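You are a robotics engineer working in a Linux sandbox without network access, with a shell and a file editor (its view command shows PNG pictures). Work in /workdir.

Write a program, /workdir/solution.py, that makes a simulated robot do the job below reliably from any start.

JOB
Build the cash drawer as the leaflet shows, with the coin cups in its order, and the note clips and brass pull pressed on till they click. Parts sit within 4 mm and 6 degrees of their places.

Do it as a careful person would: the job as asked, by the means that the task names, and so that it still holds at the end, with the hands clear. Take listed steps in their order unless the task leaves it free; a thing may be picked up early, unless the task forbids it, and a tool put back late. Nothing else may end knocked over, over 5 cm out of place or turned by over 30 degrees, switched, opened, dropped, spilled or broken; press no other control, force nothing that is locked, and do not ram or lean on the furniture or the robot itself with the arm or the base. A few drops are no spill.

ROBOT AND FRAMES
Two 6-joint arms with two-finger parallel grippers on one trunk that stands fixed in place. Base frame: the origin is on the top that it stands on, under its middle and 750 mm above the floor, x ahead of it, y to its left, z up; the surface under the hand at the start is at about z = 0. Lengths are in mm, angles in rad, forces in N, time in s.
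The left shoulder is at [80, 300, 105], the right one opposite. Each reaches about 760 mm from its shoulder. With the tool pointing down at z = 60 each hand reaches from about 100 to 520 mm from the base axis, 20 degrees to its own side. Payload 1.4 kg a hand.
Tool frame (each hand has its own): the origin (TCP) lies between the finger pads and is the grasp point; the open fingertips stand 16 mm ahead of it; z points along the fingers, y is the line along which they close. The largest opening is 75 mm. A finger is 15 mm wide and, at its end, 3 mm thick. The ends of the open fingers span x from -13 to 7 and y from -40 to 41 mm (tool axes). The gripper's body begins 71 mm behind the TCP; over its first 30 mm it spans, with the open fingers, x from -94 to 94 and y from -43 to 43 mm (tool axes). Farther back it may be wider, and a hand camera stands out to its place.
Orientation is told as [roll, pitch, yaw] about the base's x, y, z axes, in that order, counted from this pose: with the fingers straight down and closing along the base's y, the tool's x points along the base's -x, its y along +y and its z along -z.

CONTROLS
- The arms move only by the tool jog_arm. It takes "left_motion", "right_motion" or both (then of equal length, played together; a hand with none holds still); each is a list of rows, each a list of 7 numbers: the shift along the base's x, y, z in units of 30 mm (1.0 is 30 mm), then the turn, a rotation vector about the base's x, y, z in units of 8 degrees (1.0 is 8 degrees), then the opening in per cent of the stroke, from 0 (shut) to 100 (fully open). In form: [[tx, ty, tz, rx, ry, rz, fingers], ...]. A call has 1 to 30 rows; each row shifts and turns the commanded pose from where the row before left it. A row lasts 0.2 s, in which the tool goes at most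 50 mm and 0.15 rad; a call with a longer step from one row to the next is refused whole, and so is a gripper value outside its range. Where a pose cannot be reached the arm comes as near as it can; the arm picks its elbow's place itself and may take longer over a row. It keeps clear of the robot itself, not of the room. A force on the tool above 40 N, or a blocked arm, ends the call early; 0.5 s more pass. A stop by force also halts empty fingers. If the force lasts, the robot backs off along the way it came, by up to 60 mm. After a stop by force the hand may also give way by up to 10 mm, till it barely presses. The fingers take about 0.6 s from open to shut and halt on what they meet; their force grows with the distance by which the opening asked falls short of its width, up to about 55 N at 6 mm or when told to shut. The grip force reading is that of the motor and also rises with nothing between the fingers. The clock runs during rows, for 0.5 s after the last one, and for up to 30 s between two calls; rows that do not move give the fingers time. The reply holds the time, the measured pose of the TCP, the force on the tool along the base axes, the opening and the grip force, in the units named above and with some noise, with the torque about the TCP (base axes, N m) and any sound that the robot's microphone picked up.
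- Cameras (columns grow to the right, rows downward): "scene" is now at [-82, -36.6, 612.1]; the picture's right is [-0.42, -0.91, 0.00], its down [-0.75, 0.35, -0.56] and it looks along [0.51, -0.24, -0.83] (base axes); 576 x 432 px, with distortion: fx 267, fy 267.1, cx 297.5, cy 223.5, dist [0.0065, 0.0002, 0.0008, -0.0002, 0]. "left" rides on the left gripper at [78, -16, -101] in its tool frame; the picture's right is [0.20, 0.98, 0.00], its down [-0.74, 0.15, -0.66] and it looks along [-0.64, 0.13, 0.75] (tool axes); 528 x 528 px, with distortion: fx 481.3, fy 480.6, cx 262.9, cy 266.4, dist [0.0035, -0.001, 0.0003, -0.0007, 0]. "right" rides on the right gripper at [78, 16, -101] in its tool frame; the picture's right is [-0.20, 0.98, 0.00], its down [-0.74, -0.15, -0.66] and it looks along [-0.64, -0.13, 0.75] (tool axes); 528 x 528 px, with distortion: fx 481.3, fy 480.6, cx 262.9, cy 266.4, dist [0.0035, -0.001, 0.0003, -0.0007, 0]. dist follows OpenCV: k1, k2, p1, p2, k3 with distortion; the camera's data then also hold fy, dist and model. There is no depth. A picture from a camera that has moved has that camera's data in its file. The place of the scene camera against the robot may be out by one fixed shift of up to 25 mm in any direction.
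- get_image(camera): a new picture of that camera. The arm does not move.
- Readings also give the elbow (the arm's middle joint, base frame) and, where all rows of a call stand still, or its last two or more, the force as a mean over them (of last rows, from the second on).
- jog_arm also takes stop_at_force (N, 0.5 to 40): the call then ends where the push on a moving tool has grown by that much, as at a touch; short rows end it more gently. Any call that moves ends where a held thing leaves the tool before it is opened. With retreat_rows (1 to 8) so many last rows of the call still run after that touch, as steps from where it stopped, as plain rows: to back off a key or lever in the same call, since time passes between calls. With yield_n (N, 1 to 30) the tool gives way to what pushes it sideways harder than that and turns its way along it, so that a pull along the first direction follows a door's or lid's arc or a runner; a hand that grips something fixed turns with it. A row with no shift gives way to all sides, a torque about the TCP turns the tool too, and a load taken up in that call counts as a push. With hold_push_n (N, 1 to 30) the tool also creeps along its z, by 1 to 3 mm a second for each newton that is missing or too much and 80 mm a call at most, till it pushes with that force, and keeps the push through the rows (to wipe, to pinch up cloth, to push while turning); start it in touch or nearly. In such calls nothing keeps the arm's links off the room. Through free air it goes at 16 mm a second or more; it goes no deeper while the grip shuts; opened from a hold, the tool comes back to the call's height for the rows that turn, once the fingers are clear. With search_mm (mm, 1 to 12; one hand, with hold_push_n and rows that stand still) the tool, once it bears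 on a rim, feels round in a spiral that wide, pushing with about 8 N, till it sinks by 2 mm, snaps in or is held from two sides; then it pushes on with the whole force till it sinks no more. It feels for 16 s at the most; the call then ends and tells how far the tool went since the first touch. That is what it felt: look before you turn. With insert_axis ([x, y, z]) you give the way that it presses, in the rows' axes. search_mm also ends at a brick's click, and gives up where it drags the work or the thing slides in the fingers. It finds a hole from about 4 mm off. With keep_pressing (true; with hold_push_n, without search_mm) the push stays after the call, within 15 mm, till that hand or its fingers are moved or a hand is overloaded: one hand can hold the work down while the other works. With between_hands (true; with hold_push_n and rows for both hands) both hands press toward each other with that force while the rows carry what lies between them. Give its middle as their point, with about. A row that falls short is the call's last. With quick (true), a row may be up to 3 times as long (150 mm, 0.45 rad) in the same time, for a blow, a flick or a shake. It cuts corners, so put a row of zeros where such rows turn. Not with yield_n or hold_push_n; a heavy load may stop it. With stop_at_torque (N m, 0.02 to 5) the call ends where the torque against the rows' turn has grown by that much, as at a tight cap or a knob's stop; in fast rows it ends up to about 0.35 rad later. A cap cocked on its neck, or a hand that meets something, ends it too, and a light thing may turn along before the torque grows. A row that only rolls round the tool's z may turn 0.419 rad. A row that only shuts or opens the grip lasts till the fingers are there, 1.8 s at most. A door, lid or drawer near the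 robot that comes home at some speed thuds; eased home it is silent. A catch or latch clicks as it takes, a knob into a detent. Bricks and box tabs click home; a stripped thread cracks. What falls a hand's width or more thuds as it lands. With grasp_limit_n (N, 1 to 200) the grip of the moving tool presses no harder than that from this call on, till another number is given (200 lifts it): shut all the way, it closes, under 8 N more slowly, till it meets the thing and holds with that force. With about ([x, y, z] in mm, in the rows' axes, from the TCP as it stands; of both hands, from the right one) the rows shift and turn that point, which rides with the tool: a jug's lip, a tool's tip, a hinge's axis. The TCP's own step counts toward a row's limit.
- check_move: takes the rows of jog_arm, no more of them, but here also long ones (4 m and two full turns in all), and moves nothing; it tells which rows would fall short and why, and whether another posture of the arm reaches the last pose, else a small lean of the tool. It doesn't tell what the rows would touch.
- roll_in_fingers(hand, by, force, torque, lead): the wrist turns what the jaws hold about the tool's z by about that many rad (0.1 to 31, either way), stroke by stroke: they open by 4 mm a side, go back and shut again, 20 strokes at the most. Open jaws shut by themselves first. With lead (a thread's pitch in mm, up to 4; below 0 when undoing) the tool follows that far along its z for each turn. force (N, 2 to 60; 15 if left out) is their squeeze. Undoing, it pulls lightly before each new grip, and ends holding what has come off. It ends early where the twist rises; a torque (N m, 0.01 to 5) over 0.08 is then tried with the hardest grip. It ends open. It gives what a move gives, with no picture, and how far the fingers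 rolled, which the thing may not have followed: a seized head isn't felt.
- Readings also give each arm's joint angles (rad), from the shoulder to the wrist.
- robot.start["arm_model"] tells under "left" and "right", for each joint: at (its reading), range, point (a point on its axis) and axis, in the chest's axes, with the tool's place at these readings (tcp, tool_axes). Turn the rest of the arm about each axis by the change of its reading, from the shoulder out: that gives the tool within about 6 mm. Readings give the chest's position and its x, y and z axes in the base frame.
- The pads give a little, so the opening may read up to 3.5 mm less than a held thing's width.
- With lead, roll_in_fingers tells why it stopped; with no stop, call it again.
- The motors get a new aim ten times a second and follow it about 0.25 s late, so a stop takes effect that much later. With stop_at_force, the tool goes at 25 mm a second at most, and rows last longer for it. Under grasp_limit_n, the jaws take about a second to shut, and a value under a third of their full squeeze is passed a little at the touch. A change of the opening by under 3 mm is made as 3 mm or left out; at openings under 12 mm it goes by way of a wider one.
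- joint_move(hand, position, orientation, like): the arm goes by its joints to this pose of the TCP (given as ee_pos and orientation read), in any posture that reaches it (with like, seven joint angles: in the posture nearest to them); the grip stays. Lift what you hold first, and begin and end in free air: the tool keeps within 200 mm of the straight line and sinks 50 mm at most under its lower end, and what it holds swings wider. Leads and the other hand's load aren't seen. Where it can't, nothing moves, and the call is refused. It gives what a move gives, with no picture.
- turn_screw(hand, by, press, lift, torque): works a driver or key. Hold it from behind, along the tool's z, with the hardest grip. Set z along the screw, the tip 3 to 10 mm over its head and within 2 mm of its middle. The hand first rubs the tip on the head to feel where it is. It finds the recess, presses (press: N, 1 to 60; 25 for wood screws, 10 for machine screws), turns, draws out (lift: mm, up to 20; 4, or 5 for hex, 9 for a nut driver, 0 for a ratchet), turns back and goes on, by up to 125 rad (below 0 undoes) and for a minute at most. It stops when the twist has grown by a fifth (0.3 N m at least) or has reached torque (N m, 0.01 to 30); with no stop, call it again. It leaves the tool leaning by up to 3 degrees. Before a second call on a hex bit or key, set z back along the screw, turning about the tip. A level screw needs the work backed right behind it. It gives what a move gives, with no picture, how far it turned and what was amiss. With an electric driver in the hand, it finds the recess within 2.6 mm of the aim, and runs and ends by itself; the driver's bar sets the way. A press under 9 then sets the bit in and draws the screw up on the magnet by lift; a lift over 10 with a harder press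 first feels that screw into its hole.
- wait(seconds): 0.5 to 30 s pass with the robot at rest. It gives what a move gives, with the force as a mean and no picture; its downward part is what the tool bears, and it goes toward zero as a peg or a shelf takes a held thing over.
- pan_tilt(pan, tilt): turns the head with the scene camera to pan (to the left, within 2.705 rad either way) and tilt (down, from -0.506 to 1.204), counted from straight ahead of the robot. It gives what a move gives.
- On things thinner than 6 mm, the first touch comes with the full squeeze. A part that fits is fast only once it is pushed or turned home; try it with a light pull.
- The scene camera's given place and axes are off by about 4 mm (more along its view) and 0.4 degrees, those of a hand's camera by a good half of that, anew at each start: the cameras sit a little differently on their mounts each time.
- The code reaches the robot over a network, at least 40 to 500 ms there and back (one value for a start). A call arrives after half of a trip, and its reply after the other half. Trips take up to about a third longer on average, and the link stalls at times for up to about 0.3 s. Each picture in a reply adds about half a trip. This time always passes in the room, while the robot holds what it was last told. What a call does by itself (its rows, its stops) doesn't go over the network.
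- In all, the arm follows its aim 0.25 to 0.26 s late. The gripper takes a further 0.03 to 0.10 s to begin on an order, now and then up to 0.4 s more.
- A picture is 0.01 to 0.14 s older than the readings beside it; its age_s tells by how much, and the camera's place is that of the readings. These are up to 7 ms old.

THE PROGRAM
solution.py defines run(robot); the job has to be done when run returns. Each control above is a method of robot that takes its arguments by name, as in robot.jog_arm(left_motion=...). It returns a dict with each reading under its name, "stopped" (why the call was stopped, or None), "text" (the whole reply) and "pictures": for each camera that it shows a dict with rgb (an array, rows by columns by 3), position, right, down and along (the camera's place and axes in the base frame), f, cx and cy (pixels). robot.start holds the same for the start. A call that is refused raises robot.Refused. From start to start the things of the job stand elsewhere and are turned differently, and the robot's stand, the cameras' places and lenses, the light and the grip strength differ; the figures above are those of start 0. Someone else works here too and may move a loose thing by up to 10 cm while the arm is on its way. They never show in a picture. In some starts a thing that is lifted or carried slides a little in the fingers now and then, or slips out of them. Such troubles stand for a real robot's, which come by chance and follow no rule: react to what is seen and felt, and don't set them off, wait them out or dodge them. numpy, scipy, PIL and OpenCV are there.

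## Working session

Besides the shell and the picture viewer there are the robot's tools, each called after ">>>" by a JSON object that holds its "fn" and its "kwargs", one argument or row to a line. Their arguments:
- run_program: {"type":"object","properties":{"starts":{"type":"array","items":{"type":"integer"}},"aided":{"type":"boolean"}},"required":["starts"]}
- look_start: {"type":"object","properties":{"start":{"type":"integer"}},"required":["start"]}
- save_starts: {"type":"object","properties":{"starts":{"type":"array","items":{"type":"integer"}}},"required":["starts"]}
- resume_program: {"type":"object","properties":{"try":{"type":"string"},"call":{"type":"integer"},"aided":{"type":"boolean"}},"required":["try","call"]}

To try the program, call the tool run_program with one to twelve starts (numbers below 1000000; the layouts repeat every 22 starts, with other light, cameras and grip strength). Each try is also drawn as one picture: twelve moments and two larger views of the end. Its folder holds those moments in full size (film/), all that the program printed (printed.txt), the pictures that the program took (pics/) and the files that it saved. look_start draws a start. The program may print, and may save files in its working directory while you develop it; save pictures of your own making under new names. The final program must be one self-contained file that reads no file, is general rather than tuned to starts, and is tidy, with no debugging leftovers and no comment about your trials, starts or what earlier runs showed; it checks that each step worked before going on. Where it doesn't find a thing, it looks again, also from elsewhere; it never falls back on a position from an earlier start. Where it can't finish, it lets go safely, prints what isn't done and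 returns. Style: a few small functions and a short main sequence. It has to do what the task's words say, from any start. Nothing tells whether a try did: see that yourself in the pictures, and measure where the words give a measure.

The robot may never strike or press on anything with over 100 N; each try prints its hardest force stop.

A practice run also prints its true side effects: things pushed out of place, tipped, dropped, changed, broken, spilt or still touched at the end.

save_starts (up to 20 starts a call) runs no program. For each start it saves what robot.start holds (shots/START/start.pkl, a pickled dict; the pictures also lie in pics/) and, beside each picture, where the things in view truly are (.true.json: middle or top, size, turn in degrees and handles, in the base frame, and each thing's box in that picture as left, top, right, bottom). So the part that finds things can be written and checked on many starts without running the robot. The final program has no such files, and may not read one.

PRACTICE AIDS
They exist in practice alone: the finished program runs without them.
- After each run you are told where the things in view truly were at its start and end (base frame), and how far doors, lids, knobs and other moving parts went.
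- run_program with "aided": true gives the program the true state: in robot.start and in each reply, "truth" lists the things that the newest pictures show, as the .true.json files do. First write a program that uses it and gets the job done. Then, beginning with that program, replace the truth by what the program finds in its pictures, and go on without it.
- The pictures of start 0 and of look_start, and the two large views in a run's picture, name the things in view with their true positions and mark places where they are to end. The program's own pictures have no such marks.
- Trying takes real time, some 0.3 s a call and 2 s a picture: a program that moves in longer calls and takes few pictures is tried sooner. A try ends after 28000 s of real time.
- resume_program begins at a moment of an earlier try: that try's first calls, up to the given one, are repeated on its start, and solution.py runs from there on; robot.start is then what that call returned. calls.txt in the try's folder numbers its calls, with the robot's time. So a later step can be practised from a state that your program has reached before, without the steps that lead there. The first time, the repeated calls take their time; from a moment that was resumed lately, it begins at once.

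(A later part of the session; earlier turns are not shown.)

```bash
cd /workdir; cat src/d_vision.py src/e_world.py
```

```text
# ---------------------------------------------------------------- pictures

DIRECTIONS = 12
LOG_COLOUR = np.array([[0.33, 0.33, 0.33], [1, 0, -1], [0.7, -1.4, 0.7]], np.float32)


class Outline(SimpleNamespace):
    """Pieces of visible edges: points and runs in the camera's frame, pixels, normals, weights."""


class View:
    """An undistorted picture. `scene` lists what is in it, as (node, shape) pairs."""

    def __init__(self, picture, camera, scene):
        self.camera, self.scene, self.maps = camera, scene, {}
        self.focal = np.array([picture['f'], picture.get('fy', picture['f'])])
        self.centre = np.array([picture['cx'], picture['cy']])
        self.size = np.array(picture['rgb'].shape[1::-1])
        K = np.c_[np.r_[np.diag(self.focal), [[0, 0]]], np.r_[self.centre, 1]]
        grid = cv2.initUndistortRectifyMap(K, np.array(picture.get('dist', np.zeros(5))), None, K, self.size, cv2.CV_32FC1)
        self.rgb = cv2.remap(picture['rgb'], *grid, cv2.INTER_CUBIC, borderMode=cv2.BORDER_REPLICATE)
        self.colour = np.log(self.rgb.astype(np.float32) + 20) @ LOG_COLOUR.T
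        self.open = np.ones(self.size[::-1], np.uint8)

    def pixels(self, points):
        return points[..., :2] / np.maximum(points[..., 2:], 5) * self.focal + self.centre

    def project(self, points):
        return self.pixels(apply(inv(self.camera.pose), points))

    def rays(self, pixels):
        return np.c_[(pixels - self.centre) / self.focal, np.ones(len(pixels))]

    def on_level(self, pixels, z):
        """Where the rays of pixels meet a height."""
        T = self.camera.pose
        rays = self.rays(pixels) @ T[:3, :3].T
        return T[:3, 3] + rays * (z - T[2, 3]) / np.minimum(rays[:, 2:], -1e-3)

    def lookup(self, image, pixels):
        """Values of an image at pixels, zero outside it."""
        u, v = np.moveaxis(np.rint(pixels).astype(int), -1, 0)
        inside = (u >= 0) & (v >= 0) & (u < self.size[0]) & (v < self.size[1])
        return image[v * inside, u * inside] * inside

    def paint(self, image, shape, T, value):
        for corners in shape.solids:
            points = apply(inv(self.camera.pose) @ T, corners)
            ahead, behind = points[points[:, 2] > 20][:, None], points[points[:, 2] <= 20]
            cuts = ahead + (behind - ahead) * (ahead[..., 2:] - 20) / (ahead[..., 2:] - behind[:, 2:])
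            if len(ahead):
                pixels = self.pixels(np.r_[ahead[:, 0], cuts.reshape(-1, 3)])
                cv2.fillConvexPoly(image, cv2.convexHull(np.rint(pixels).astype(np.int32)), value)
        return image

    def cast(self, placed, pixels):
        """Depth, normal and index of the nearest of (shape, pose) pairs under each pixel."""
        rays = self.rays(pixels)
        depth, normal, index = np.full(len(rays), 1e5), np.zeros((len(rays), 3)), np.full(len(rays), -1)
        for k, (shape, T) in enumerate(placed):
            for corners, planes in zip(shape.solids, shape.planes):
                points = apply(T, corners)
                if points[:, 2].max() < 5:
                    continue
                drawn = self.pixels(points)
                near = np.nonzero(((pixels >= drawn.min(0)) & (pixels <= drawn.max(0))).all(1) | (points[:, 2].min() < 5))[0]
                if not len(near):
                    continue
                normals = planes[:, :3] @ T[:3, :3].T
                slope = rays[near] @ normals.T + 1e-12
                meet = (normals @ T[:3, 3] - planes[:, 3]) / slope
                entries = np.where(slope < 0, meet, -1e9)
                entry = entries.max(1)
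                hit = (entry > 0) & (entry < np.where(slope < 0, 1e9, meet).min(1)) & (entry < depth[near])
                depth[near[hit]], normal[near[hit]], index[near[hit]] = entry[hit], normals[entries.argmax(1)[hit]], k
        return depth, normal, index

    def outline(self, bodies, piece=10, beyond=0):
        """The edges of bodies that should show; `beyond` widens the picture and sees through the robot."""
        to_camera = inv(self.camera.pose)
        scene = [(body, body.shape) for body in bodies]
        scene += [(node, shape) for node, shape in self.scene
                  if node not in bodies and (node.known if isinstance(node, Body) else not beyond)]
        placed = [(shape, to_camera @ node.pose) for node, shape in scene]
        columns = []
        for k, (shape, T) in enumerate(placed[:len(bodies)]):
            points, runs, edge = shape.edge_pieces(piece * np.median(norm(apply(T, shape.corners))) / self.focal[0])
            columns.append((points, apply(T, points), runs @ T[:3, :3].T, edge, np.full(len(edge), k), edge >= shape.solid_edges))
        local, points, runs, edge, body, drawn = (np.concatenate(column) for column in zip(*columns))
        pixels = self.pixels(points)
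        along = self.pixels(points + runs) - pixels
        keep = (points[:, 2] > 20) & (norm(along) > 0.8)
        keep &= ((pixels > 2 - beyond) & (pixels < self.size - 3 + beyond)).all(1) if beyond else self.lookup(self.open, pixels) > 0
        keep = np.nonzero(keep)[0]
        across = along[keep, ::-1] * [1, -1] / norm(along[keep])[:, None]
        probes = (pixels[keep] + np.array([0, -0.7, 0.7, -3, 3])[:, None, None] * across).reshape(-1, 2)
        depth, normal, index = self.cast(placed, probes)
        hits, normal = (self.rays(probes) * depth[:, None]).reshape(5, -1, 3), normal.reshape(5, -1, 3)
        index = index.reshape(5, -1)

        def differ(a, b):
            bent = ((normal[a] * normal[b]).sum(1) < 0.85) | (np.abs(((hits[a] - hits[b]) * normal[a]).sum(1)) > 1.2)
            return (index[a] != index[b]) | (index[a] >= 0) & bent
        shows = (hits[0, :, 2] > points[keep, 2] - 0.5) & (differ(1, 2) | drawn[keep]) & (index[1:3] == body[keep]).any(0)
        shows = np.nonzero(shows)[0]
        shows = shows[np.unique(np.c_[pixels[keep] / 2, np.abs(across[:, 0]) * 3][shows].round(), axis=0, return_index=True)[1]]
        weight = np.minimum(1, norm(along[keep]) * 2 / piece) * np.where(differ(1, 3) | differ(2, 4), 0.3, 1)
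        keep = keep[shows]
        return Outline(local=local[keep], points=points[keep], runs=runs[keep], pixels=pixels[keep], along=along[keep],
                       across=across[shows], weight=weight[shows], edge=edge[keep], body=body[keep])

    def edges_near(self, outline, reach):
        """Offsets and strengths of the four clearest picture edges across each piece."""
        steps = np.arange(-reach - 1.5, reach + 1.51, 0.5)
        grid = (outline.pixels[:, None, None] + steps[:, None, None] * outline.across[:, None, None]
                + np.linspace(-0.8, 0.8, 5)[:, None] * outline.along[:, None, None]).astype(np.float32)
        flat = grid.reshape(len(grid), -1, 2)
        colour = cv2.remap(self.colour, flat, None, cv2.INTER_LINEAR).reshape(*grid.shape[:3], 3).mean(2)
        usable = cv2.remap(self.open, flat, None, cv2.INTER_NEAREST).reshape(grid.shape[:3]).min(2)
        change = norm(colour[:, 4:] - colour[:, :-4]) * usable[:, 2:-2]
        a, b, c = change[:, :-2], change[:, 1:-1], change[:, 2:]
        strength = np.where((b > a) & (b >= c) & (a > 0) & (c > 0), b, 0)
        offset = steps[3:-3] + 0.25 * (a - c) / np.minimum(a - 2 * b + c, -1e-9) * (strength > 0)
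        best = np.argsort(-strength, axis=1)[:, :4]
        return np.take_along_axis(offset, best, 1), np.take_along_axis(strength, best, 1)

    def edge_maps(self, blur):
        """Edge strength by direction, spread over `blur` pixels and near zero on average."""
        if None not in self.maps:
            smooth = cv2.GaussianBlur(self.colour, (0, 0), 0.8)
            dx, dy = cv2.Sobel(smooth, -1, 1, 0, ksize=1), cv2.Sobel(smooth, -1, 0, 1, ksize=1)
            y, x = np.mgrid[-5:6, -5:6]
            maps = []
            for angle in np.arange(DIRECTIONS) * np.pi / DIRECTIONS:
                c, s = float(np.cos(angle)), float(np.sin(angle))
                kernel = np.exp(-((x * c + y * s) / 0.6) ** 2 / 2 - ((y * c - x * s) / 3) ** 2 / 2)
                maps.append(cv2.transform(cv2.filter2D(dx * c + dy * s, -1, kernel / kernel.sum()) ** 2, np.ones((1, 3))))
            maps = np.array(maps)
            self.maps[None] = maps / (maps + 0.005) * (maps / (maps.max(0) + 1e-9)) ** 3 * self.open
        if blur not in self.maps:
            usable, window, maps = self.open.astype(np.float32), (20 + 6 * blur,) * 2, []
            for strength in self.maps[None]:
                strength = cv2.GaussianBlur(cv2.dilate(strength, np.ones((blur // 2 * 2 + 1,) * 2)), (0, 0), blur * 0.6)
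                maps.append((strength - 0.7 * cv2.blur(strength * usable, window) / (cv2.blur(usable, window) + 1e-3)) * usable)
            self.maps[blur] = np.pad(maps, ((0, 0), (1, 1), (1, 1)))
        return self.maps[blur]

    def edge_score(self, outline, moves, blur):
        """How well an outline lies on picture edges after each of some moves in the camera's frame."""
        maps, count, scores = self.edge_maps(blur), len(outline.points), []
        ends = np.r_[outline.points, outline.points + outline.runs]
        ends = np.c_[ends, np.ones(2 * count)].T.astype(np.float32)
        lens = np.c_[np.r_[np.diag(self.focal), [[0, 0]]], np.r_[self.centre, 1], np.zeros(3)]
        for first in range(0, len(moves), 400):
            u, v, depth = ((lens @ moves[first:first + 400]).astype(np.float32) @ ends).swapaxes(0, 1)
            u, v = u / np.maximum(depth, 5), v / np.maximum(depth, 5)
            angle = np.arctan2(u[:, count:] - u[:, :count], v[:, :count] - v[:, count:])
            rows = np.clip(v[:, :count] + 1.5, 0, self.size[1] + 1).astype(int)
            columns = np.clip(u[:, :count] + 1.5, 0, self.size[0] + 1).astype(int)
            scores.append(maps[np.rint(angle * (DIRECTIONS / np.pi)).astype(int) % DIRECTIONS, rows, columns] @ outline.weight)
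        return np.concatenate(scores)

    def relative(self, body):
        """A body's pose in the camera's frame, and how its twist there depends on the filter's state."""
        T = inv(self.camera.pose) @ body.pose
        return T, adjoint(T) @ body.jacobian() - self.camera.jacobian()

    def slopes(self, outline):
        """Pixels across each piece for each part of a twist in the camera's frame."""
        scaled = outline.across * self.focal / outline.points[:, 2:]
        slope = np.c_[scaled, -(scaled * outline.points[:, :2]).sum(1) / outline.points[:, 2]]
        return np.c_[slope, np.cross(outline.points, slope)]


def anneal(score, size, blurs, first=3000, keep=40, children=25):
    """Maximises score(samples of a unit normal, blur), from coarse to fine."""
    random = np.random.default_rng(0)
    samples, step = np.r_[np.zeros((1, size)), random.normal(size=(first, size))], 0.35
    for blur in blurs:
        best = samples[np.argsort(-score(samples, blur))[:keep]]
        jumps = random.normal(size=(keep, children, size)) * random.uniform(0.2, 1.3, (keep, children, 1)) * step
        samples, step = np.r_[best, (best[:, None] + jumps).reshape(-1, size)], step * 0.72
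    return samples[score(samples, blurs[-1]).argmax()]


def coarse_state(view, bodies):
    """The filter state that best lays the bodies, taken as one, on the picture's edges."""
    kalman = view.camera.kalman
    outline = view.outline(bodies, piece=14, beyond=40)
    if len(outline.points) < 6:
        return kalman.x
    T, J = view.relative(bodies[np.bincount(outline.body, outline.weight).argmax()])
    cov, slopes = J @ kalman.cov @ J.T, view.slopes(outline)
    doubt = np.sqrt(np.percentile(((slopes @ cov) * slopes).sum(1), 75))
    if doubt < 2:
        return kalman.x
    pivot = pose(*outline.points.mean(0))
    J = adjoint(inv(pivot)) @ J
    root = np.linalg.cholesky(J @ kalman.cov @ J.T + np.eye(6) * 1e-10)

    def score(samples, blur):
        moves = pivot @ from_twist(samples @ root.T) @ inv(pivot)
        return view.edge_score(outline, moves, blur) - 0.25 * (samples ** 2).sum(1)
    best = anneal(score, 6, [blur for blur in (10, 10, 6, 6, 4, 4, 2, 2, 1, 1) if blur < doubt], int(min(4000, doubt * 200)))
    return kalman.x + kalman.cov @ J.T @ np.linalg.solve(root.T, best)


def fit(view, bodies, least=0.4, roughness=0.2):
    """Corrects the filter by the edges of bodies. Returns each body's share of edges found and edges due.

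    The correction is kept only if the share of all is at least `least`.
    """
    kalman = view.camera.kalman
    prior, support = kalman.x, {body: (0, 0) for body in bodies}
    kalman.x = coarse_state(view, bodies)
    for reach, gate in (6, 2.5), (4, 1.4), (3, 0.8):
        outline = view.outline(bodies)
        if outline.weight.sum() < 3:
            kalman.x = prior
            return support
        offsets, strengths = view.edges_near(outline, reach)
        strengths = strengths ** 2 / (strengths ** 2 + 0.06 ** 2) * np.sqrt(strengths / (strengths.max(1, keepdims=True) + 1e-9))
        shown, member = np.unique(outline.body, return_inverse=True)
        J = np.vstack([view.relative(bodies[k])[1] for k in shown])
        H = (np.eye(len(shown))[member][:, :, None] * view.slopes(outline)[:, None]).reshape(len(member), -1)
        _, edge, count = np.unique(outline.edge * 100 + member, return_inverse=True, return_counts=True)
        variance = gate ** 2 + np.minimum(count[edge], 8) * (roughness * view.focal[0] / outline.points[:, 2]) ** 2
        cov, start, step = J @ kalman.cov @ J.T, J @ (kalman.x - prior), np.zeros(len(J))
        for width in np.linspace(1.5, 1, 6) * gate:
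            odds = strengths * np.exp(-0.5 * ((offsets - (H @ step)[:, None]) / width) ** 2)
            found = odds.sum(1) / (odds.sum(1) + 0.15)
            weighted = H.T * found * outline.weight / variance
            gain = np.linalg.inv(np.eye(len(J)) + weighted @ H @ cov)
            pull = gain @ weighted @ ((odds * offsets).sum(1) / (odds.sum(1) + 1e-9) + H @ start)
            step = cov @ pull - start
        kalman.x = prior + kalman.cov @ J.T @ pull
    for k, body in enumerate(bodies):
        weight = outline.weight * (outline.body == k)
        support[body] = (weight @ found / max(weight.sum(), 1e-9), weight.sum())
    if overall(support)[0] < least:
        kalman.x = prior
    else:
        link = kalman.cov @ J.T
        shrink = link @ gain @ weighted @ H @ link.T
        kalman.cov = kalman.cov - (shrink + shrink.T) / 2
    return support


def overall(support):
    """The share of edges found and the edges due, over all bodies of a fit."""
    shares, weights = np.transpose(list(support.values()))
    return shares @ weights / max(weights.sum(), 1e-9), weights.sum()


# ---------------------------------------------------------------- the workplace

CUP_COLOURS = 'red', 'green', 'blue', 'yellow', 'black', 'white'
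CUP_ROW = 113.5, 70.5, 21.5, -21.5, -70.5, -113.5
PARKED = np.array([-1.75, 0.0, 1.55, 1.1, 1.57])


def self_gap(gap):
    """What a gap between a hand and the robot's body is worth: the robot may refuse the last 17 mm."""
    return np.maximum(gap - 17, gap / 4)


class Body(Node):
    """A thing on the table. `known`: it has a place; `sure`: that place can guide a camera."""

    def __init__(self, kalman, name, kind, colour, goal):
        super().__init__(kalman)
        self.name, self.kind, self.shape, self.colour, self.goal = name, kind, kind.shape, colour, goal
        self.known = self.sure = self.clicked = self.fitted = False
        self.failed, self.patience = [], 26

    @property
    def middle(self):
        return apply(self.pose, [self.shape.middle])[0]

    def lay(self, T, sigma, parent=None):
        """Puts the body at a pose in the world, with doubts along the world's axes."""
        upright = inv(T) @ pose(*apply(T, [self.shape.middle])[0])
        self.known, self.sure = True, False
        return self.put(inv(parent.pose) @ T if parent else T, spread(sigma, upright), parent)


class World:
    """The robot, the things and what is known of them."""

    def __init__(self, robot):
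        self.robot, self.kalman, self.random = robot, Filter(), np.random.default_rng(0)
        self.arms = left, right = [Arm(robot, side, self.kalman) for side in ('left', 'right')]
        left.other, right.other = right, left
        mast = Node(self.kalman).put(np.eye(4), spread([12, 12, 12, 0, 0, 0]))
        self.head = Node(self.kalman).put(np.eye(4), spread([3, 3, 5, 0.3, 0.3, 0.3]), mast)
        self.bodies, self.planned, self.overview, self.table_colours = [], [], None, {}
        self.jig, self.case, self.leaflet = self.add('jig', JIG), self.add('case', CASE), self.add('leaflet', LEAFLET)
        self.rack, self.holder = self.add('rack', RACK), self.add('clip holder', HOLDER)
        self.boards = [self.add('back board', BACK, goal=pose(93, 0, 34)), self.add('cross rail', RAIL, goal=pose(-42.5, 0, 25)),
                       *(self.add('divider', DIVIDER, goal=pose(-6.5, y, 31)) for y in (46, -46)),
                       self.add('oak front', FRONT, goal=pose(-112.7, 0, 41))]
        self.cups = [self.add(f'{name} cup', CUP, name, pose(-74.5, y, 8)) for name, y in zip(CUP_COLOURS, CUP_ROW)]
        self.clips = [self.add('note clip', CLIP, 'black', pose(93, y, 60)) for y in (0, 92, -92)]
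        self.pull = self.add('brass pull', PULL, 'brass', pose(-112.7, 0, 71))
        self.parts = self.boards + self.cups + self.clips + [self.pull]

    def add(self, name, kind, colour='wood', goal=None):
        self.bodies.append(Body(self.kalman, name, kind, colour, goal))
        return self.bodies[-1]

    def things(self, *but):
        """All that stands in the room besides the arms, as (node, shape) pairs."""
        around = [(self.jig, BENCHES)] * self.jig.known + self.planned
        return [(body, body.shape) for body in self.bodies if body.known and body not in but] + around + [(ORIGIN, STAND)]

    # ---- seeing

    def snap(self, arm=None):
        """A picture from a hand or from the head, with the robot masked out."""
        name = arm.side if arm else 'scene'
        picture = self.robot.get_image(camera=name)['pictures'][name]
        if arm:
            robot = [(arm, finger_shape(round(arm.width), 1.5))] + arm.other.solids()
        else:
            self.head.base = picture_pose(picture)
            robot = self.arms[0].solids() + self.arms[1].solids()
        robot.append((ORIGIN, STAND))
        view = View(picture, arm.camera if arm else self.head, [(body, body.shape) for body in self.bodies] + robot)
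        for node, shape in robot:
            view.paint(view.open, shape, node.pose, 0)
        view.open = cv2.erode(view.open, np.ones((7, 7)), borderValue=0)
        for holder in self.arms:
            if holder.load:
                load = view.paint(np.zeros_like(view.open), holder.load.shape, holder.load.pose, 1)
                view.open[4:-4, 4:-4] |= cv2.dilate(load, np.ones((15, 15)))[4:-4, 4:-4]
        return view

    def orient(self, view, *but):
        """Corrects the camera by the things whose places are sure; true if the picture bore that out."""
        marks = [body for body in self.bodies if body.sure and body not in but and not isinstance(body.parent, Arm)]
        share, weight = overall(fit(view, marks))
        return weight > 20 and share >= 0.4

    # ---- keeping clear

    def room(self, arm, q, opening=None, but=()):
        """The least gap between the room and the arm with its load, for each set of joint angles.

        If the other arm is among the things left out, it is taken to be parked.
        """
        groups = [finger_shape(round(min(75, arm.width if opening is None else opening))).skin(7), HAND.skin(16)]
        if arm.load and arm.load not in but:
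            groups.append(apply(arm.load.local, arm.load.shape.skin(9)))
        points = apply(arm.forward(q), np.vstack(groups))
        shoulder, elbow, *_ = joints = arm.links(q).swapaxes(0, 1)
        upper = (elbow - shoulder)[:, None]
        along = np.clip(((points - shoulder[:, None]) * upper).sum(-1) / (upper ** 2).sum(-1), -0.4, 1)
        gaps = np.minimum(points[..., 2], self_gap(norm(points - shoulder[:, None] - along[..., None] * upper) - 52)).min(1)
        bones = np.concatenate([np.linspace(a, b, 6, axis=1) for a, b in zip(joints[1:], joints[2:])], axis=1)
        for node, shape in self.things(arm.load, *but) + ([(ORIGIN, arm.other.column)] if arm.other in but else arm.other.solids()):
            T = inv(node.pose)
            near = norm(points.mean(1) - apply(node.pose, [shape.middle])) < shape.radius + 330
            if node is ORIGIN:
                gaps[near] = np.minimum(gaps[near], self_gap(shape.gap(points[near], 47.0).min(1)))
            else:
                gaps[near] = np.minimum(gaps[near], shape.gap(apply(T, points[near])).min(1))
            gaps = np.minimum(gaps, shape.gap(apply(T, bones), 75.0).min(1) - 45)
        return gaps

    def is_clear(self, arm, way):
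        """Whether a way keeps its distance from everything, as far as its ends allow."""
        counts = np.ceil(norm(np.diff(way, axis=0)) / 0.06).astype(int)
        path = np.vstack([way[:1]] + [np.linspace(a, b, n + 1)[1:] for a, b, n in zip(way, way[1:], counts)])
        gone = np.r_[0, np.cumsum(norm(np.diff(path, axis=0)))]
        ends = self.room(arm, path[[0, -1]])
        due = np.minimum(ends - 2, ends * 0.6 - 1)[:, None] + np.maximum(0, np.array([gone, gone[-1] - gone]) - 0.5) * 25
        due = np.minimum(18, due.min(0))
        return all((self.room(arm, path[k::3]) >= due[k::3]).all() for k in range(min(3, len(path))))

    def ways(self, arm, goal):
        """Ways to joint angles that pass over all loose things, from the straightest to ever wider ones."""
        ends = np.array([arm.q, goal])
        tools = arm.forward(ends)
        lowest = apply(tools, np.r_[[[0, 0, 16]], apply(arm.load.local, arm.load.shape.corners) if arm.load else np.zeros((0, 3))])
        least = tools[:, 2, 3] + np.maximum(0, 76 - lowest[..., 2].min(1)) * (norm(tools[0, :2, 3] - tools[1, :2, 3]) > 25)
        raised = np.tile(tools, (6, 1, 1, 1))
        raised[..., 2, 3] = np.maximum(least, least.max() + np.array([[-1000], [0], [25], [55], [90], [130]]))
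        raised = arm.solve(raised, ends, lever=30)[0]
        for up, over in raised:
            yield np.array([arm.q, up, over, goal])
        for k in range(150):
            up, over = raised[self.random.integers(len(raised))]
            via = (up + over) / 2 + self.random.normal(size=6) * [0.5, 0.7, 0.7, 0.7, 0.3, 0.8] * (0.3 + k / 100)
            yield np.array([arm.q, up, np.clip(via, *(arm.limits + [0.05, -0.05]).T), over, goal])

    def travel(self, arm, goal, alone=True):
        """Moves an arm to joint angles without touching anything, after the other arm has made way."""
        if alone and not arm.other.load:
            self.park(arm.other)
        for way in self.ways(arm, goal):
            if self.is_clear(arm, way):
                return arm.follow(way[1:], 36 if arm.load else 44, free=True)
        raise Trouble(f'no free way for the {arm.side} arm')

    def is_parked(self, arm):
        return norm(arm.q[:3] - PARKED[:3]) < 0.2

    def park(self, *arms):
        for arm in arms or self.arms:
            if not self.is_parked(arm):
                q = np.r_[PARKED, np.clip(arm.q[5], -1.5, 1.5)]
                self.travel(arm, q, alone=False)
                arm.anchor(q)

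    def look_from_above(self, pan=0.0):
        """Takes the arms out of the way and a picture with the head."""
        self.park()
        self.robot.pan_tilt(pan=pan, tilt=0.95)
        self.overview = self.snap()
        if self.jig.sure:
            self.orient(self.overview)
        return self.overview

    def viewpoints(self, arm, point, distance, but, room):
        """Joint angles from which a hand's camera sees a point, and what it costs to go there."""
        sight = np.array([78 - 0.48 * distance, 0, 0.88 * distance - 101])
        tools = np.array([pose(*point, yaw=yaw) @ pose(roll=roll, pitch=pitch) @ TOOL_DOWN @ pose(*-sight)
                          for yaw in range(0, 360, 20) for pitch in (-30, -15, 0, 15) for roll in (-20, 0, 20)])
        q, miss = arm.solve(tools)
        q, tools = q[miss < 6], tools[miss < 6]
        if not len(q):
            return q, np.zeros(0)
        lines = np.linspace(apply(tools, [arm.mount[:3, 3]])[:, 0], point, 20, axis=1)[:, :-1]
        seen = np.min([shape.gap(apply(inv(node.pose), lines)).min(1) for node, shape in self.things(*but)], 0)
        good = (self.room(arm, q, 75, but=[arm.other]) > room) & (tools[:, 2, 3] > 92)
        return q[good], (norm((q - arm.q) * [1, 1, 1, 1, 1, 0.5]) + np.maximum(0, 15 - seen) / 6)[good]

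    def look(self, arms, point, distance=210, but=(), avoid=(), room=18):
        """Takes a picture of a point with the hand that comes to it best, away from viewpoints to avoid."""
        options = []
        for arm in arms:
            for factor in 1, 1.25, 1.6:
                q, cost = self.viewpoints(arm, point, distance * factor, but, room)
                eyes = apply(arm.forward(q), [arm.mount[:3, 3]])[:, 0]
                cost += sum(np.maximum(0, 6 - norm(eyes - eye) / 25) for eye in avoid) + 4 * (factor - 1)
                options += [(c, arm, angles) for c, angles in zip(cost + self.is_parked(arm), q)]
        if not options:
            raise Trouble('no hand can see the place')
        _, arm, q = min(options, key=lambda option: option[0])
        self.travel(arm, q)
        if arm.grip < 100:
            arm.open(75)
        return self.snap(arm)
```

```bash
cd /workdir; cat src/f_finding.py
```

```text
# ---------------------------------------------------------------- finding things

# Brightness, red against blue and purple against green, beside the table's: mean and scatter.
COLOURS = {'table': ([-0.1, 0, 0], [0.3, 0.05, 0.03]), 'wood': ([-0.45, 0.22, -0.02], [0.45, 0.16, 0.06]),
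           'white': ([-0.17, -0.2, 0.01], [0.25, 0.06, 0.04]), 'black': ([-1.1, -0.21, 0.04], [0.42, 0.1, 0.04]),
           'red': ([-0.95, 0.65, 0.5], [0.35, 0.2, 0.17]), 'yellow': ([-0.65, 0.88, -0.46], [0.3, 0.2, 0.09]),
           'green': ([-0.9, -0.3, -0.53], [0.35, 0.14, 0.18]), 'blue': ([-0.85, -0.9, 0.07], [0.35, 0.27, 0.07]),
           'brass': ([-0.4, 0.62, -0.27], [0.4, 0.25, 0.07]), 'pale': ([0.15, -0.11, 0], [0.2, 0.04, 0.03])}
ALIKE = {'white': ['black', 'pale'], 'black': ['white'], 'yellow': ['brass'], 'brass': ['yellow', 'red'], 'wood': ['pale']}


def on_table(world, points, margin=0):
    """Whether points are over this job's part of the table."""
    x, y, _ = np.moveaxis(apply(inv(world.jig.pose), points), -1, 0)
    back = np.select([y > 400 - margin, y > 60 - margin, y > margin - 120], [70, 155, 230], 175)
    return (x > margin - 400) & (x < back - margin) & (np.abs(y) < 560 - margin)


def colour_shares(world, view):
    """For each colour, how likely each pixel is to be of it."""
    if 'shares' not in view.maps:
        bare = view.open.copy()
        for node, shape in world.things():
            view.paint(bare, shape, node.pose, 0)
        pixels = np.argwhere(bare[::4, ::4])[:, ::-1] * 4
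        u, v = pixels[on_table(world, view.on_level(pixels, 0), 15)].T
        if len(u) > 600:
            world.table_colours[view.camera] = np.median(view.colour[v, u], 0)
        colour = cv2.GaussianBlur(view.colour, (0, 0), 0.7) - world.table_colours.get(view.camera, np.median(view.colour, (0, 1)))
        odds = np.array([(1 + (((colour - mean) / scatter) ** 2).sum(-1) / 4) ** -4 / np.prod(scatter)
                         for mean, scatter in np.array(list(COLOURS.values()), np.float32)])
        view.maps['shares'] = dict(zip(COLOURS, odds / odds.sum(0)))
    return view.maps['shares']


def likeness(world, view, part):
    """For each pixel, from -1 to 1, how much it looks like the part and not like something known."""
    shares, others = colour_shares(world, view), np.zeros_like(view.open)
    for node, shape in world.things(part):
        if part.colour in ('wood', 'white') or node in world.parts and node.colour != 'wood':
            view.paint(others, shape, node.pose, 1)
    like = 2 * shares[part.colour] + sum(shares[name] for name in ALIKE.get(part.colour, ())) - 1
    return np.where(cv2.dilate(others, np.ones((5, 5))), like * (like < 0) / 4, like) * view.open


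def blobs(world, view, part, point, scatter):
    """The middles of patches of the part's colour and size, on or over the table; the clearest and nearest to a point first."""
    size = np.median(np.ptp(part.kind.lumps[0], axis=0)) * view.focal[0] / norm(point - view.camera.pose[:3, 3])
    like = np.maximum(likeness(world, view, part), 0)
    patch = cv2.GaussianBlur(like, (0, 0), size / 3) - cv2.GaussianBlur(like, (0, 0), size)
    pixels = np.argwhere((patch > 0.04) & (patch == cv2.dilate(patch, np.ones((int(size) + 3,) * 2))))[:, ::-1]
    pixels = pixels[on_table(world, view.on_level(pixels, 10)) | on_table(world, view.on_level(pixels, 60), 15)]
    away = norm(view.on_level(pixels, point[2]) - point)
    return pixels[np.argsort(-patch[pixels[:, 1], pixels[:, 0]] / (1 + (away / scatter) ** 2))]


def overlap(view, like, part, T, reach):
    """The best score of the part's silhouette, in square mm, and the pose that has it, within a reach in mm of a pose."""
    middle = apply(T, [part.shape.middle])
    scale = view.focal[0] / norm(middle[0] - view.camera.pose[:3, 3])
    inside = view.paint(np.zeros_like(view.open), part.kind.painted, T, 1)
    u, v, width, height = cv2.boundingRect(inside)
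    if not width:
        return 0, T
    slide, rim, step = int(reach * scale), int(4 * scale) + 2, 1 + (scale > 1.2)
    inside = np.pad(inside[v:v + height, u:u + width], rim)
    around = cv2.dilate(inside, np.ones((2 * rim + 1,) * 2)) - inside
    window = cv2.getRectSubPix(np.pad(like, 1), np.add(inside.shape[::-1], 2 * slide), (u + width / 2 + 0.5, v + height / 2 + 0.5))
    window, inside, around = (image[::step, ::step].astype(np.float32) for image in (window, inside, around))
    scores = cv2.matchTemplate(window, inside, cv2.TM_CCORR) - cv2.matchTemplate(np.maximum(window, 0), around, cv2.TM_CCORR) / 2
    _, best, _, corner = cv2.minMaxLoc(scores)
    moved = view.on_level(view.project(middle) + np.multiply(corner, step) - slide, middle[0, 2])
    return best * (step / scale) ** 2, pose(*(moved - middle)[0]) @ T


def guesses(view, like, part, rest, pixels):
    """Scores and poses, the best first, in which the part would cover patches of its colour."""
    found, reach = [], part.shape.radius / 3
    for pixel, yaw, lump in itertools.product(pixels, np.arange(0, 360, max(5, 480 / part.shape.radius)), part.kind.lumps):
        anchor = apply(pose(yaw=yaw) @ rest, [(lump.min(0) + lump.max(0)) / 2])
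        T = pose(*(view.on_level(pixel[None], anchor[0, 2]) - anchor)[0], yaw=yaw) @ rest
        score, T = overlap(view, like, part, T, reach)
        found.append(overlap(view, like, part, T, reach) if reach > 25 else (score, T))
    return sorted((guess for guess in found if guess[0] > 40), key=lambda guess: -guess[0])


def apart(part, T, other):
    return norm(apply(T - other, part.shape.corners)).mean()


def distinct(part, poses, least, count):
    """The first few poses that are at least so far apart."""
    kept = []
    for T in poses:
        if len(kept) < count and all(apart(part, T, other) > least for other in kept):
            kept.append(T)
    return kept


def try_pose(view, body, T, doubt, riders=()):
    """What would come of laying a body at a pose and fitting it, with what rides on it, to a picture."""
    kalman = body.kalman
    saved = kalman.x.copy(), kalman.cov.copy(), body.base, body.parent, body.known
    body.lay(T, doubt)
    share, weight = overall(fit(view, [body, *riders], 0))
    trial = SimpleNamespace(start=T, doubt=doubt, pose=body.pose, share=share, weight=weight, score=(share - 0.35) * weight)
    kalman.x, kalman.cov, body.base, body.parent, body.known = saved
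    return trial


def colour_found(world, view, part, T):
    """How likely each pixel is to be of the part's colour, where it should show if it has a pose."""
    inside = view.paint(np.zeros_like(view.open), part.kind.painted, T, 1)
    pixels = np.argwhere((inside * view.open)[::2, ::2])[:, ::-1] * 2
    placed = [(part.kind.painted, T)] + [(shape, node.pose) for node, shape in world.things(part)]
    u, v = pixels[view.cast([(shape, inv(view.camera.pose) @ T) for shape, T in placed], pixels)[2] == 0].T
    return colour_shares(world, view)[part.colour][v, u]


def looks_right(world, view, part, T):
    """Whether the part has its colour where it should show. Wood is too like the table to tell."""
    found = [1] if part.colour == 'wood' else colour_found(world, view, part, T)
    return np.sum(found) > 0.3 * len(found)


def floor_under(world, point):
    """What a thing at a point would rest on, as a pose: the case's bottom, the rack's or the table."""
    for body, top in (world.case, 8), (world.rack, 6):
        if body.shape.gap(apply(inv(body.pose), [[*point[:2], 3]]))[0] < 0:
            return pose(z=top)
    return pose()


def lay_flat(world, part):
    """If the part is all but at rest on its floor, takes it to be so."""
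    to_floor = inv(floor_under(world, part.middle))
    for rest in part.kind.rests:
        T = to_floor @ part.pose @ inv(rest)
        if abs(T[2, 3]) < 5 and T[2, 2] > 0.996:
            for k, sigma in (2, 0.3), (3, 0.004), (4, 0.004):
                T = to_floor @ part.pose @ inv(rest)
                world.kalman.observe((adjoint(rest) @ part.jacobian())[k], [-T[2, 3], -T[2, 1], T[2, 0]][k - 2], sigma)
            return


def clash(world, part, T):
    """A penalty for a pose at which the part would reach into the table or into other things."""
    points, others = apply(pose(z=3) @ T, part.kind.painted.skin(6)), [body for body in world.bodies if body.sure and body is not part]
    inside = sum((body.shape.gap(apply(inv(body.pose), points)) < -1.5).sum() for body in others)
    return min(inside, 20) + 3 * max(0, -4 - apply(T, part.shape.corners)[:, 2].min())


def is_taken(world, part, T):
    """Whether another part of the same kind is known to have this pose."""
    return any(other.sure and other.kind is part.kind and apart(part, T, other.pose) < 15 for other in world.parts if other is not part)


def weigh_poses(world, view, part, point, earlier):
    """Trials of the ways in which a part might lie near a point, the best first."""
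    like, pixels = likeness(world, view, part), blobs(world, view, part, point, 80)[:2]
    rests = [floor_under(world, point) @ rest for rest in part.kind.rests] + part.kind.propped
    found = [guesses(view, like, part, rest, pixels) for rest in rests]
    least = 0.5 * max([score for options in found for score, _ in options], default=0)
    poses = list(earlier)
    for options in found:
        poses += distinct(part, [T for score, T in options if score > least], 9, 4)
    tilt = min(6, 400 / part.shape.radius)
    trials = [try_pose(view, part, T, [4, 4, 6, tilt, tilt, 6]) for T in poses]
    best = distinct(part, [trial.pose for trial in sorted(trials, key=lambda trial: -trial.score)], 9, 3)
    trials += [try_pose(view, part, T @ turn, [3, 3, 3, tilt, tilt, 3]) for T in best for turn in (pose(), pose(yaw=180))]
    for trial in trials:
        trial.score += overlap(view, like, part, trial.pose, 0)[0] / 0.9 / part.shape.radius
        trial.score += 6 * (trial.pose[2, 2] > 0.98) - clash(world, part, trial.pose)
    return sorted((trial for trial in trials if not is_taken(world, part, trial.pose)), key=lambda trial: -trial.score)


def sees(world, view, part):
    """Corrects the camera, then the part's pose; true if the part is where it was thought to be."""
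    world.orient(view, part)
    for slack in 1, 2, 0:
        share, weight = fit(view, [part], 0.5)[part]
        if share >= 0.5 and weight > 8:
            return True
        part.doubt(spread(slack * np.array([3, 3, 2, 1, 1, 2]), pose(*part.shape.middle)))
    return False


def look_at(world, part, point, eyes):
    """A picture of the part's surroundings from a new side."""
    view = world.look(world.arms, point, 190 + part.shape.radius * 0.8, [part], eyes)
    eyes.append(view.camera.pose[:3, 3])
    return view


def confirm(world, part):
    """Whether the part still lies where it is thought to, and the same way round."""
    eyes = []
    for _ in range(2):
        before, view = part.middle, look_at(world, part, part.middle, eyes)
        if sees(world, view, part) and looks_right(world, view, part, part.pose) and norm(part.middle - before) < 15:
            same, turned = (try_pose(view, part, part.pose @ pose(yaw=yaw), [2, 2, 1, 1, 1, 1]) for yaw in (0, 180))
            if same.share > (0.62 if part.colour == 'wood' else 0.45):
                return turned.score < same.score * 1.1 and not is_taken(world, part, part.pose)
    return False


def examine(world, part, point, earlier):
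    """Looks near a point from several sides, till one way for the part to lie there clearly leads."""
    eyes, votes, misses = [], [], 0
    while len(votes) < 5 and misses < 2:
        view = look_at(world, part, point, eyes)
        world.orient(view, part)
        trials = likely_poses(world, view, part, point, earlier)
        if not trials:
            misses += 1
            continue
        best = trials[0]
        rival = max([trial.score for trial in trials if apart(part, trial.pose, best.pose) > 10], default=0)
        votes.append((best.pose, min(best.score - rival + 3, 25)))
        lead = sum(margin if apart(part, T, best.pose) < 12 else -margin / 2 for T, margin in votes)
        if lead > (20 if part.kind is CUP else 26) - 5 * max(0, len(votes) - 2):
            part.lay(best.start, best.doubt)
            fit(view, [part], 0)
            lay_flat(world, part)
            return True
        point, earlier = apply(best.pose, [part.shape.middle])[0], distinct(part, [trial.pose for trial in trials], 10, 3)
    return False


def likely_poses(world, view, part, point, earlier=()):
    """As weigh_poses, but nothing unless the best of them is convincing."""
    share, weight = (0.66, 50) if part.colour == 'wood' else (0.52, 12)
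    trials = [trial for trial in weigh_poses(world, view, part, point, earlier) if trial.share > share and trial.weight > weight]
    return trials if trials and looks_right(world, view, part, trials[0].pose) else []


def leads(world, part, last):
    """Points at which a part might be: where it was last, what the head sees, then what the hands see all over the table."""
    centre = np.array([220, 0, 15])
    for T in last:
        centre = np.minimum(apply(T, [part.shape.middle])[0], [np.inf, np.inf, 45])
        yield centre
    view = world.look_from_above()
    yield from view.on_level(blobs(world, view, part, centre, 300)[:3], 15)
    grid = np.array([[x, y, 15] for x in (330, 170, 450, 30) for y in range(-640, 561, 160)])
    grid = grid[on_table(world, grid)]
    for point in grid[np.argsort(norm(grid - centre))]:
        try:
            view = world.look(world.arms, point, 300)
        except Trouble:
            continue
        world.orient(view)
        for trial in likely_poses(world, view, part, point)[:1]:
            yield apply(trial.pose, [part.shape.middle])[0]


def find(world, part):
    """Searches the table for a part."""
    last = [part.pose] * part.known
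    part.known = False
    for point in leads(world, part, last):
        with suppress(Trouble):
            if examine(world, part, point, last):
                part.sure = True
                part.failed *= any(apart(part, T, part.pose) < 10 for T in last)
                return
    raise Lost('it is nowhere to be seen')


def locate(world, part):
    """Makes sure of a part's place. After failed grasps it is not enough that it seems to be where it was."""
    part.sure = False
    part.sure = part.known and len(part.failed) < 2 and confirm(world, part)
    if not part.sure:
        find(world, part)


def has_moved(world, view, part):
    """Whether the place of a part is in view but lacks its colour."""
    found = [] if part.colour == 'wood' else colour_found(world, view, part, part.pose)
    return len(found) > 12 and np.mean(found) < 0.15


def spot_fixed(world, body, anchors, doubt, riders=()):
    """Finds a big fixed thing with the head, trying from each of some poses."""
    for pan in 0, -0.45, 0.45:
        view = world.look_from_above(pan)
        best = max((try_pose(view, body, T, doubt, riders) for T in anchors), key=lambda trial: trial.score)
        if best.share > 0.5 and best.weight > 40:
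            body.lay(best.pose, doubt)
            return fit(view, [body, *riders], 0)
    raise Trouble(f'the {body.name} is not to be seen')


def find_station(world):
    """Finds the jig with the case, and beside it the rack, the holder and the leaflet."""
    world.case.put(pose(), spread([0.3, 0.3, 0.01, 0, 0, 0.05]), world.jig)
    world.rack.put(pose(21, -345), spread([3, 3, 0.01, 0, 0, 0.5]), world.jig)
    world.holder.put(pose(127, 315), spread([3, 3, 0.01, 0, 0, 0.5]), world.jig)
    for part, seat in zip(world.boards, (pose(28, 0, 32), pose(-14, 0, 23), *(pose(x, 0, 29, yaw=-90) for x in (-52, -90)), pose(80, 0, 41))):
        part.put(seat, spread([2, 2, 0.3, 1, 1, 0.5]), world.rack)
    for part, seat in zip(world.clips + [world.pull], (pose(0, 0, 50), pose(0, 50, 50), pose(0, -50, 50), pose(-50, -107, 30))):
        part.put(seat, spread([1, 1, 1.5, 1, 1, 2]), world.holder)
    riders = [world.case, world.rack, world.holder, *world.boards]
    support = spot_fixed(world, world.jig, [pose(330, y) for y in range(-320, 161, 60)], [40, 40, 0.01, 0, 0, 3], riders)
    for body in [world.jig, *riders, *world.clips, world.pull]:
        body.known, body.sure = True, body in (world.jig, *riders[:3]) or support.get(body, [0])[0] > 0.6
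    spot_fixed(world, world.leaflet, [world.jig.pose @ pose(185, y) for y in range(-340, -130, 40)], [15, 20, 0.01, 0, 0, 5])


def read_leaflet(world):
    """Puts the cups in the order of the leaflet's view from above, and gives each its place."""
    eyes, colours = [], [cup.colour for cup in world.cups]
    for _ in range(5):
        view = look_at(world, world.leaflet, apply(world.leaflet.pose @ LEAFLET_FACE, [[-20, -99, 45]])[0], eyes)
        world.leaflet.doubt(spread([3, 3, 1, 1, 1, 1]))
        if not sees(world, view, world.leaflet):
            continue
        shares, readings = colour_shares(world, view), []
        for dy, dz in itertools.product(range(-6, 7, 2), repeat=2):
            patches = [box(0, 0, -3, 3, -4, 4) + [0, -99 + 0.288 * y + dy, 27 + dz] for y in CUP_ROW]
            pixels = view.project(apply(world.leaflet.pose @ LEAFLET_FACE, patches))
            match = np.array([view.lookup(shares[colour] * view.open, pixels).mean(1) for colour in colours]).T
            order = linear_sum_assignment(-match)[1]
            readings.append((np.sqrt(match[range(6), order]).mean(), list(order)))
        clearness, order = max(readings)
        if clearness > 0.7:
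            world.cups = [world.cups[k] for k in order]
            for cup, y in zip(world.cups, CUP_ROW):
                cup.goal = pose(-74.5, y, 8)
            return
    raise Trouble('the leaflet cannot be read')
```

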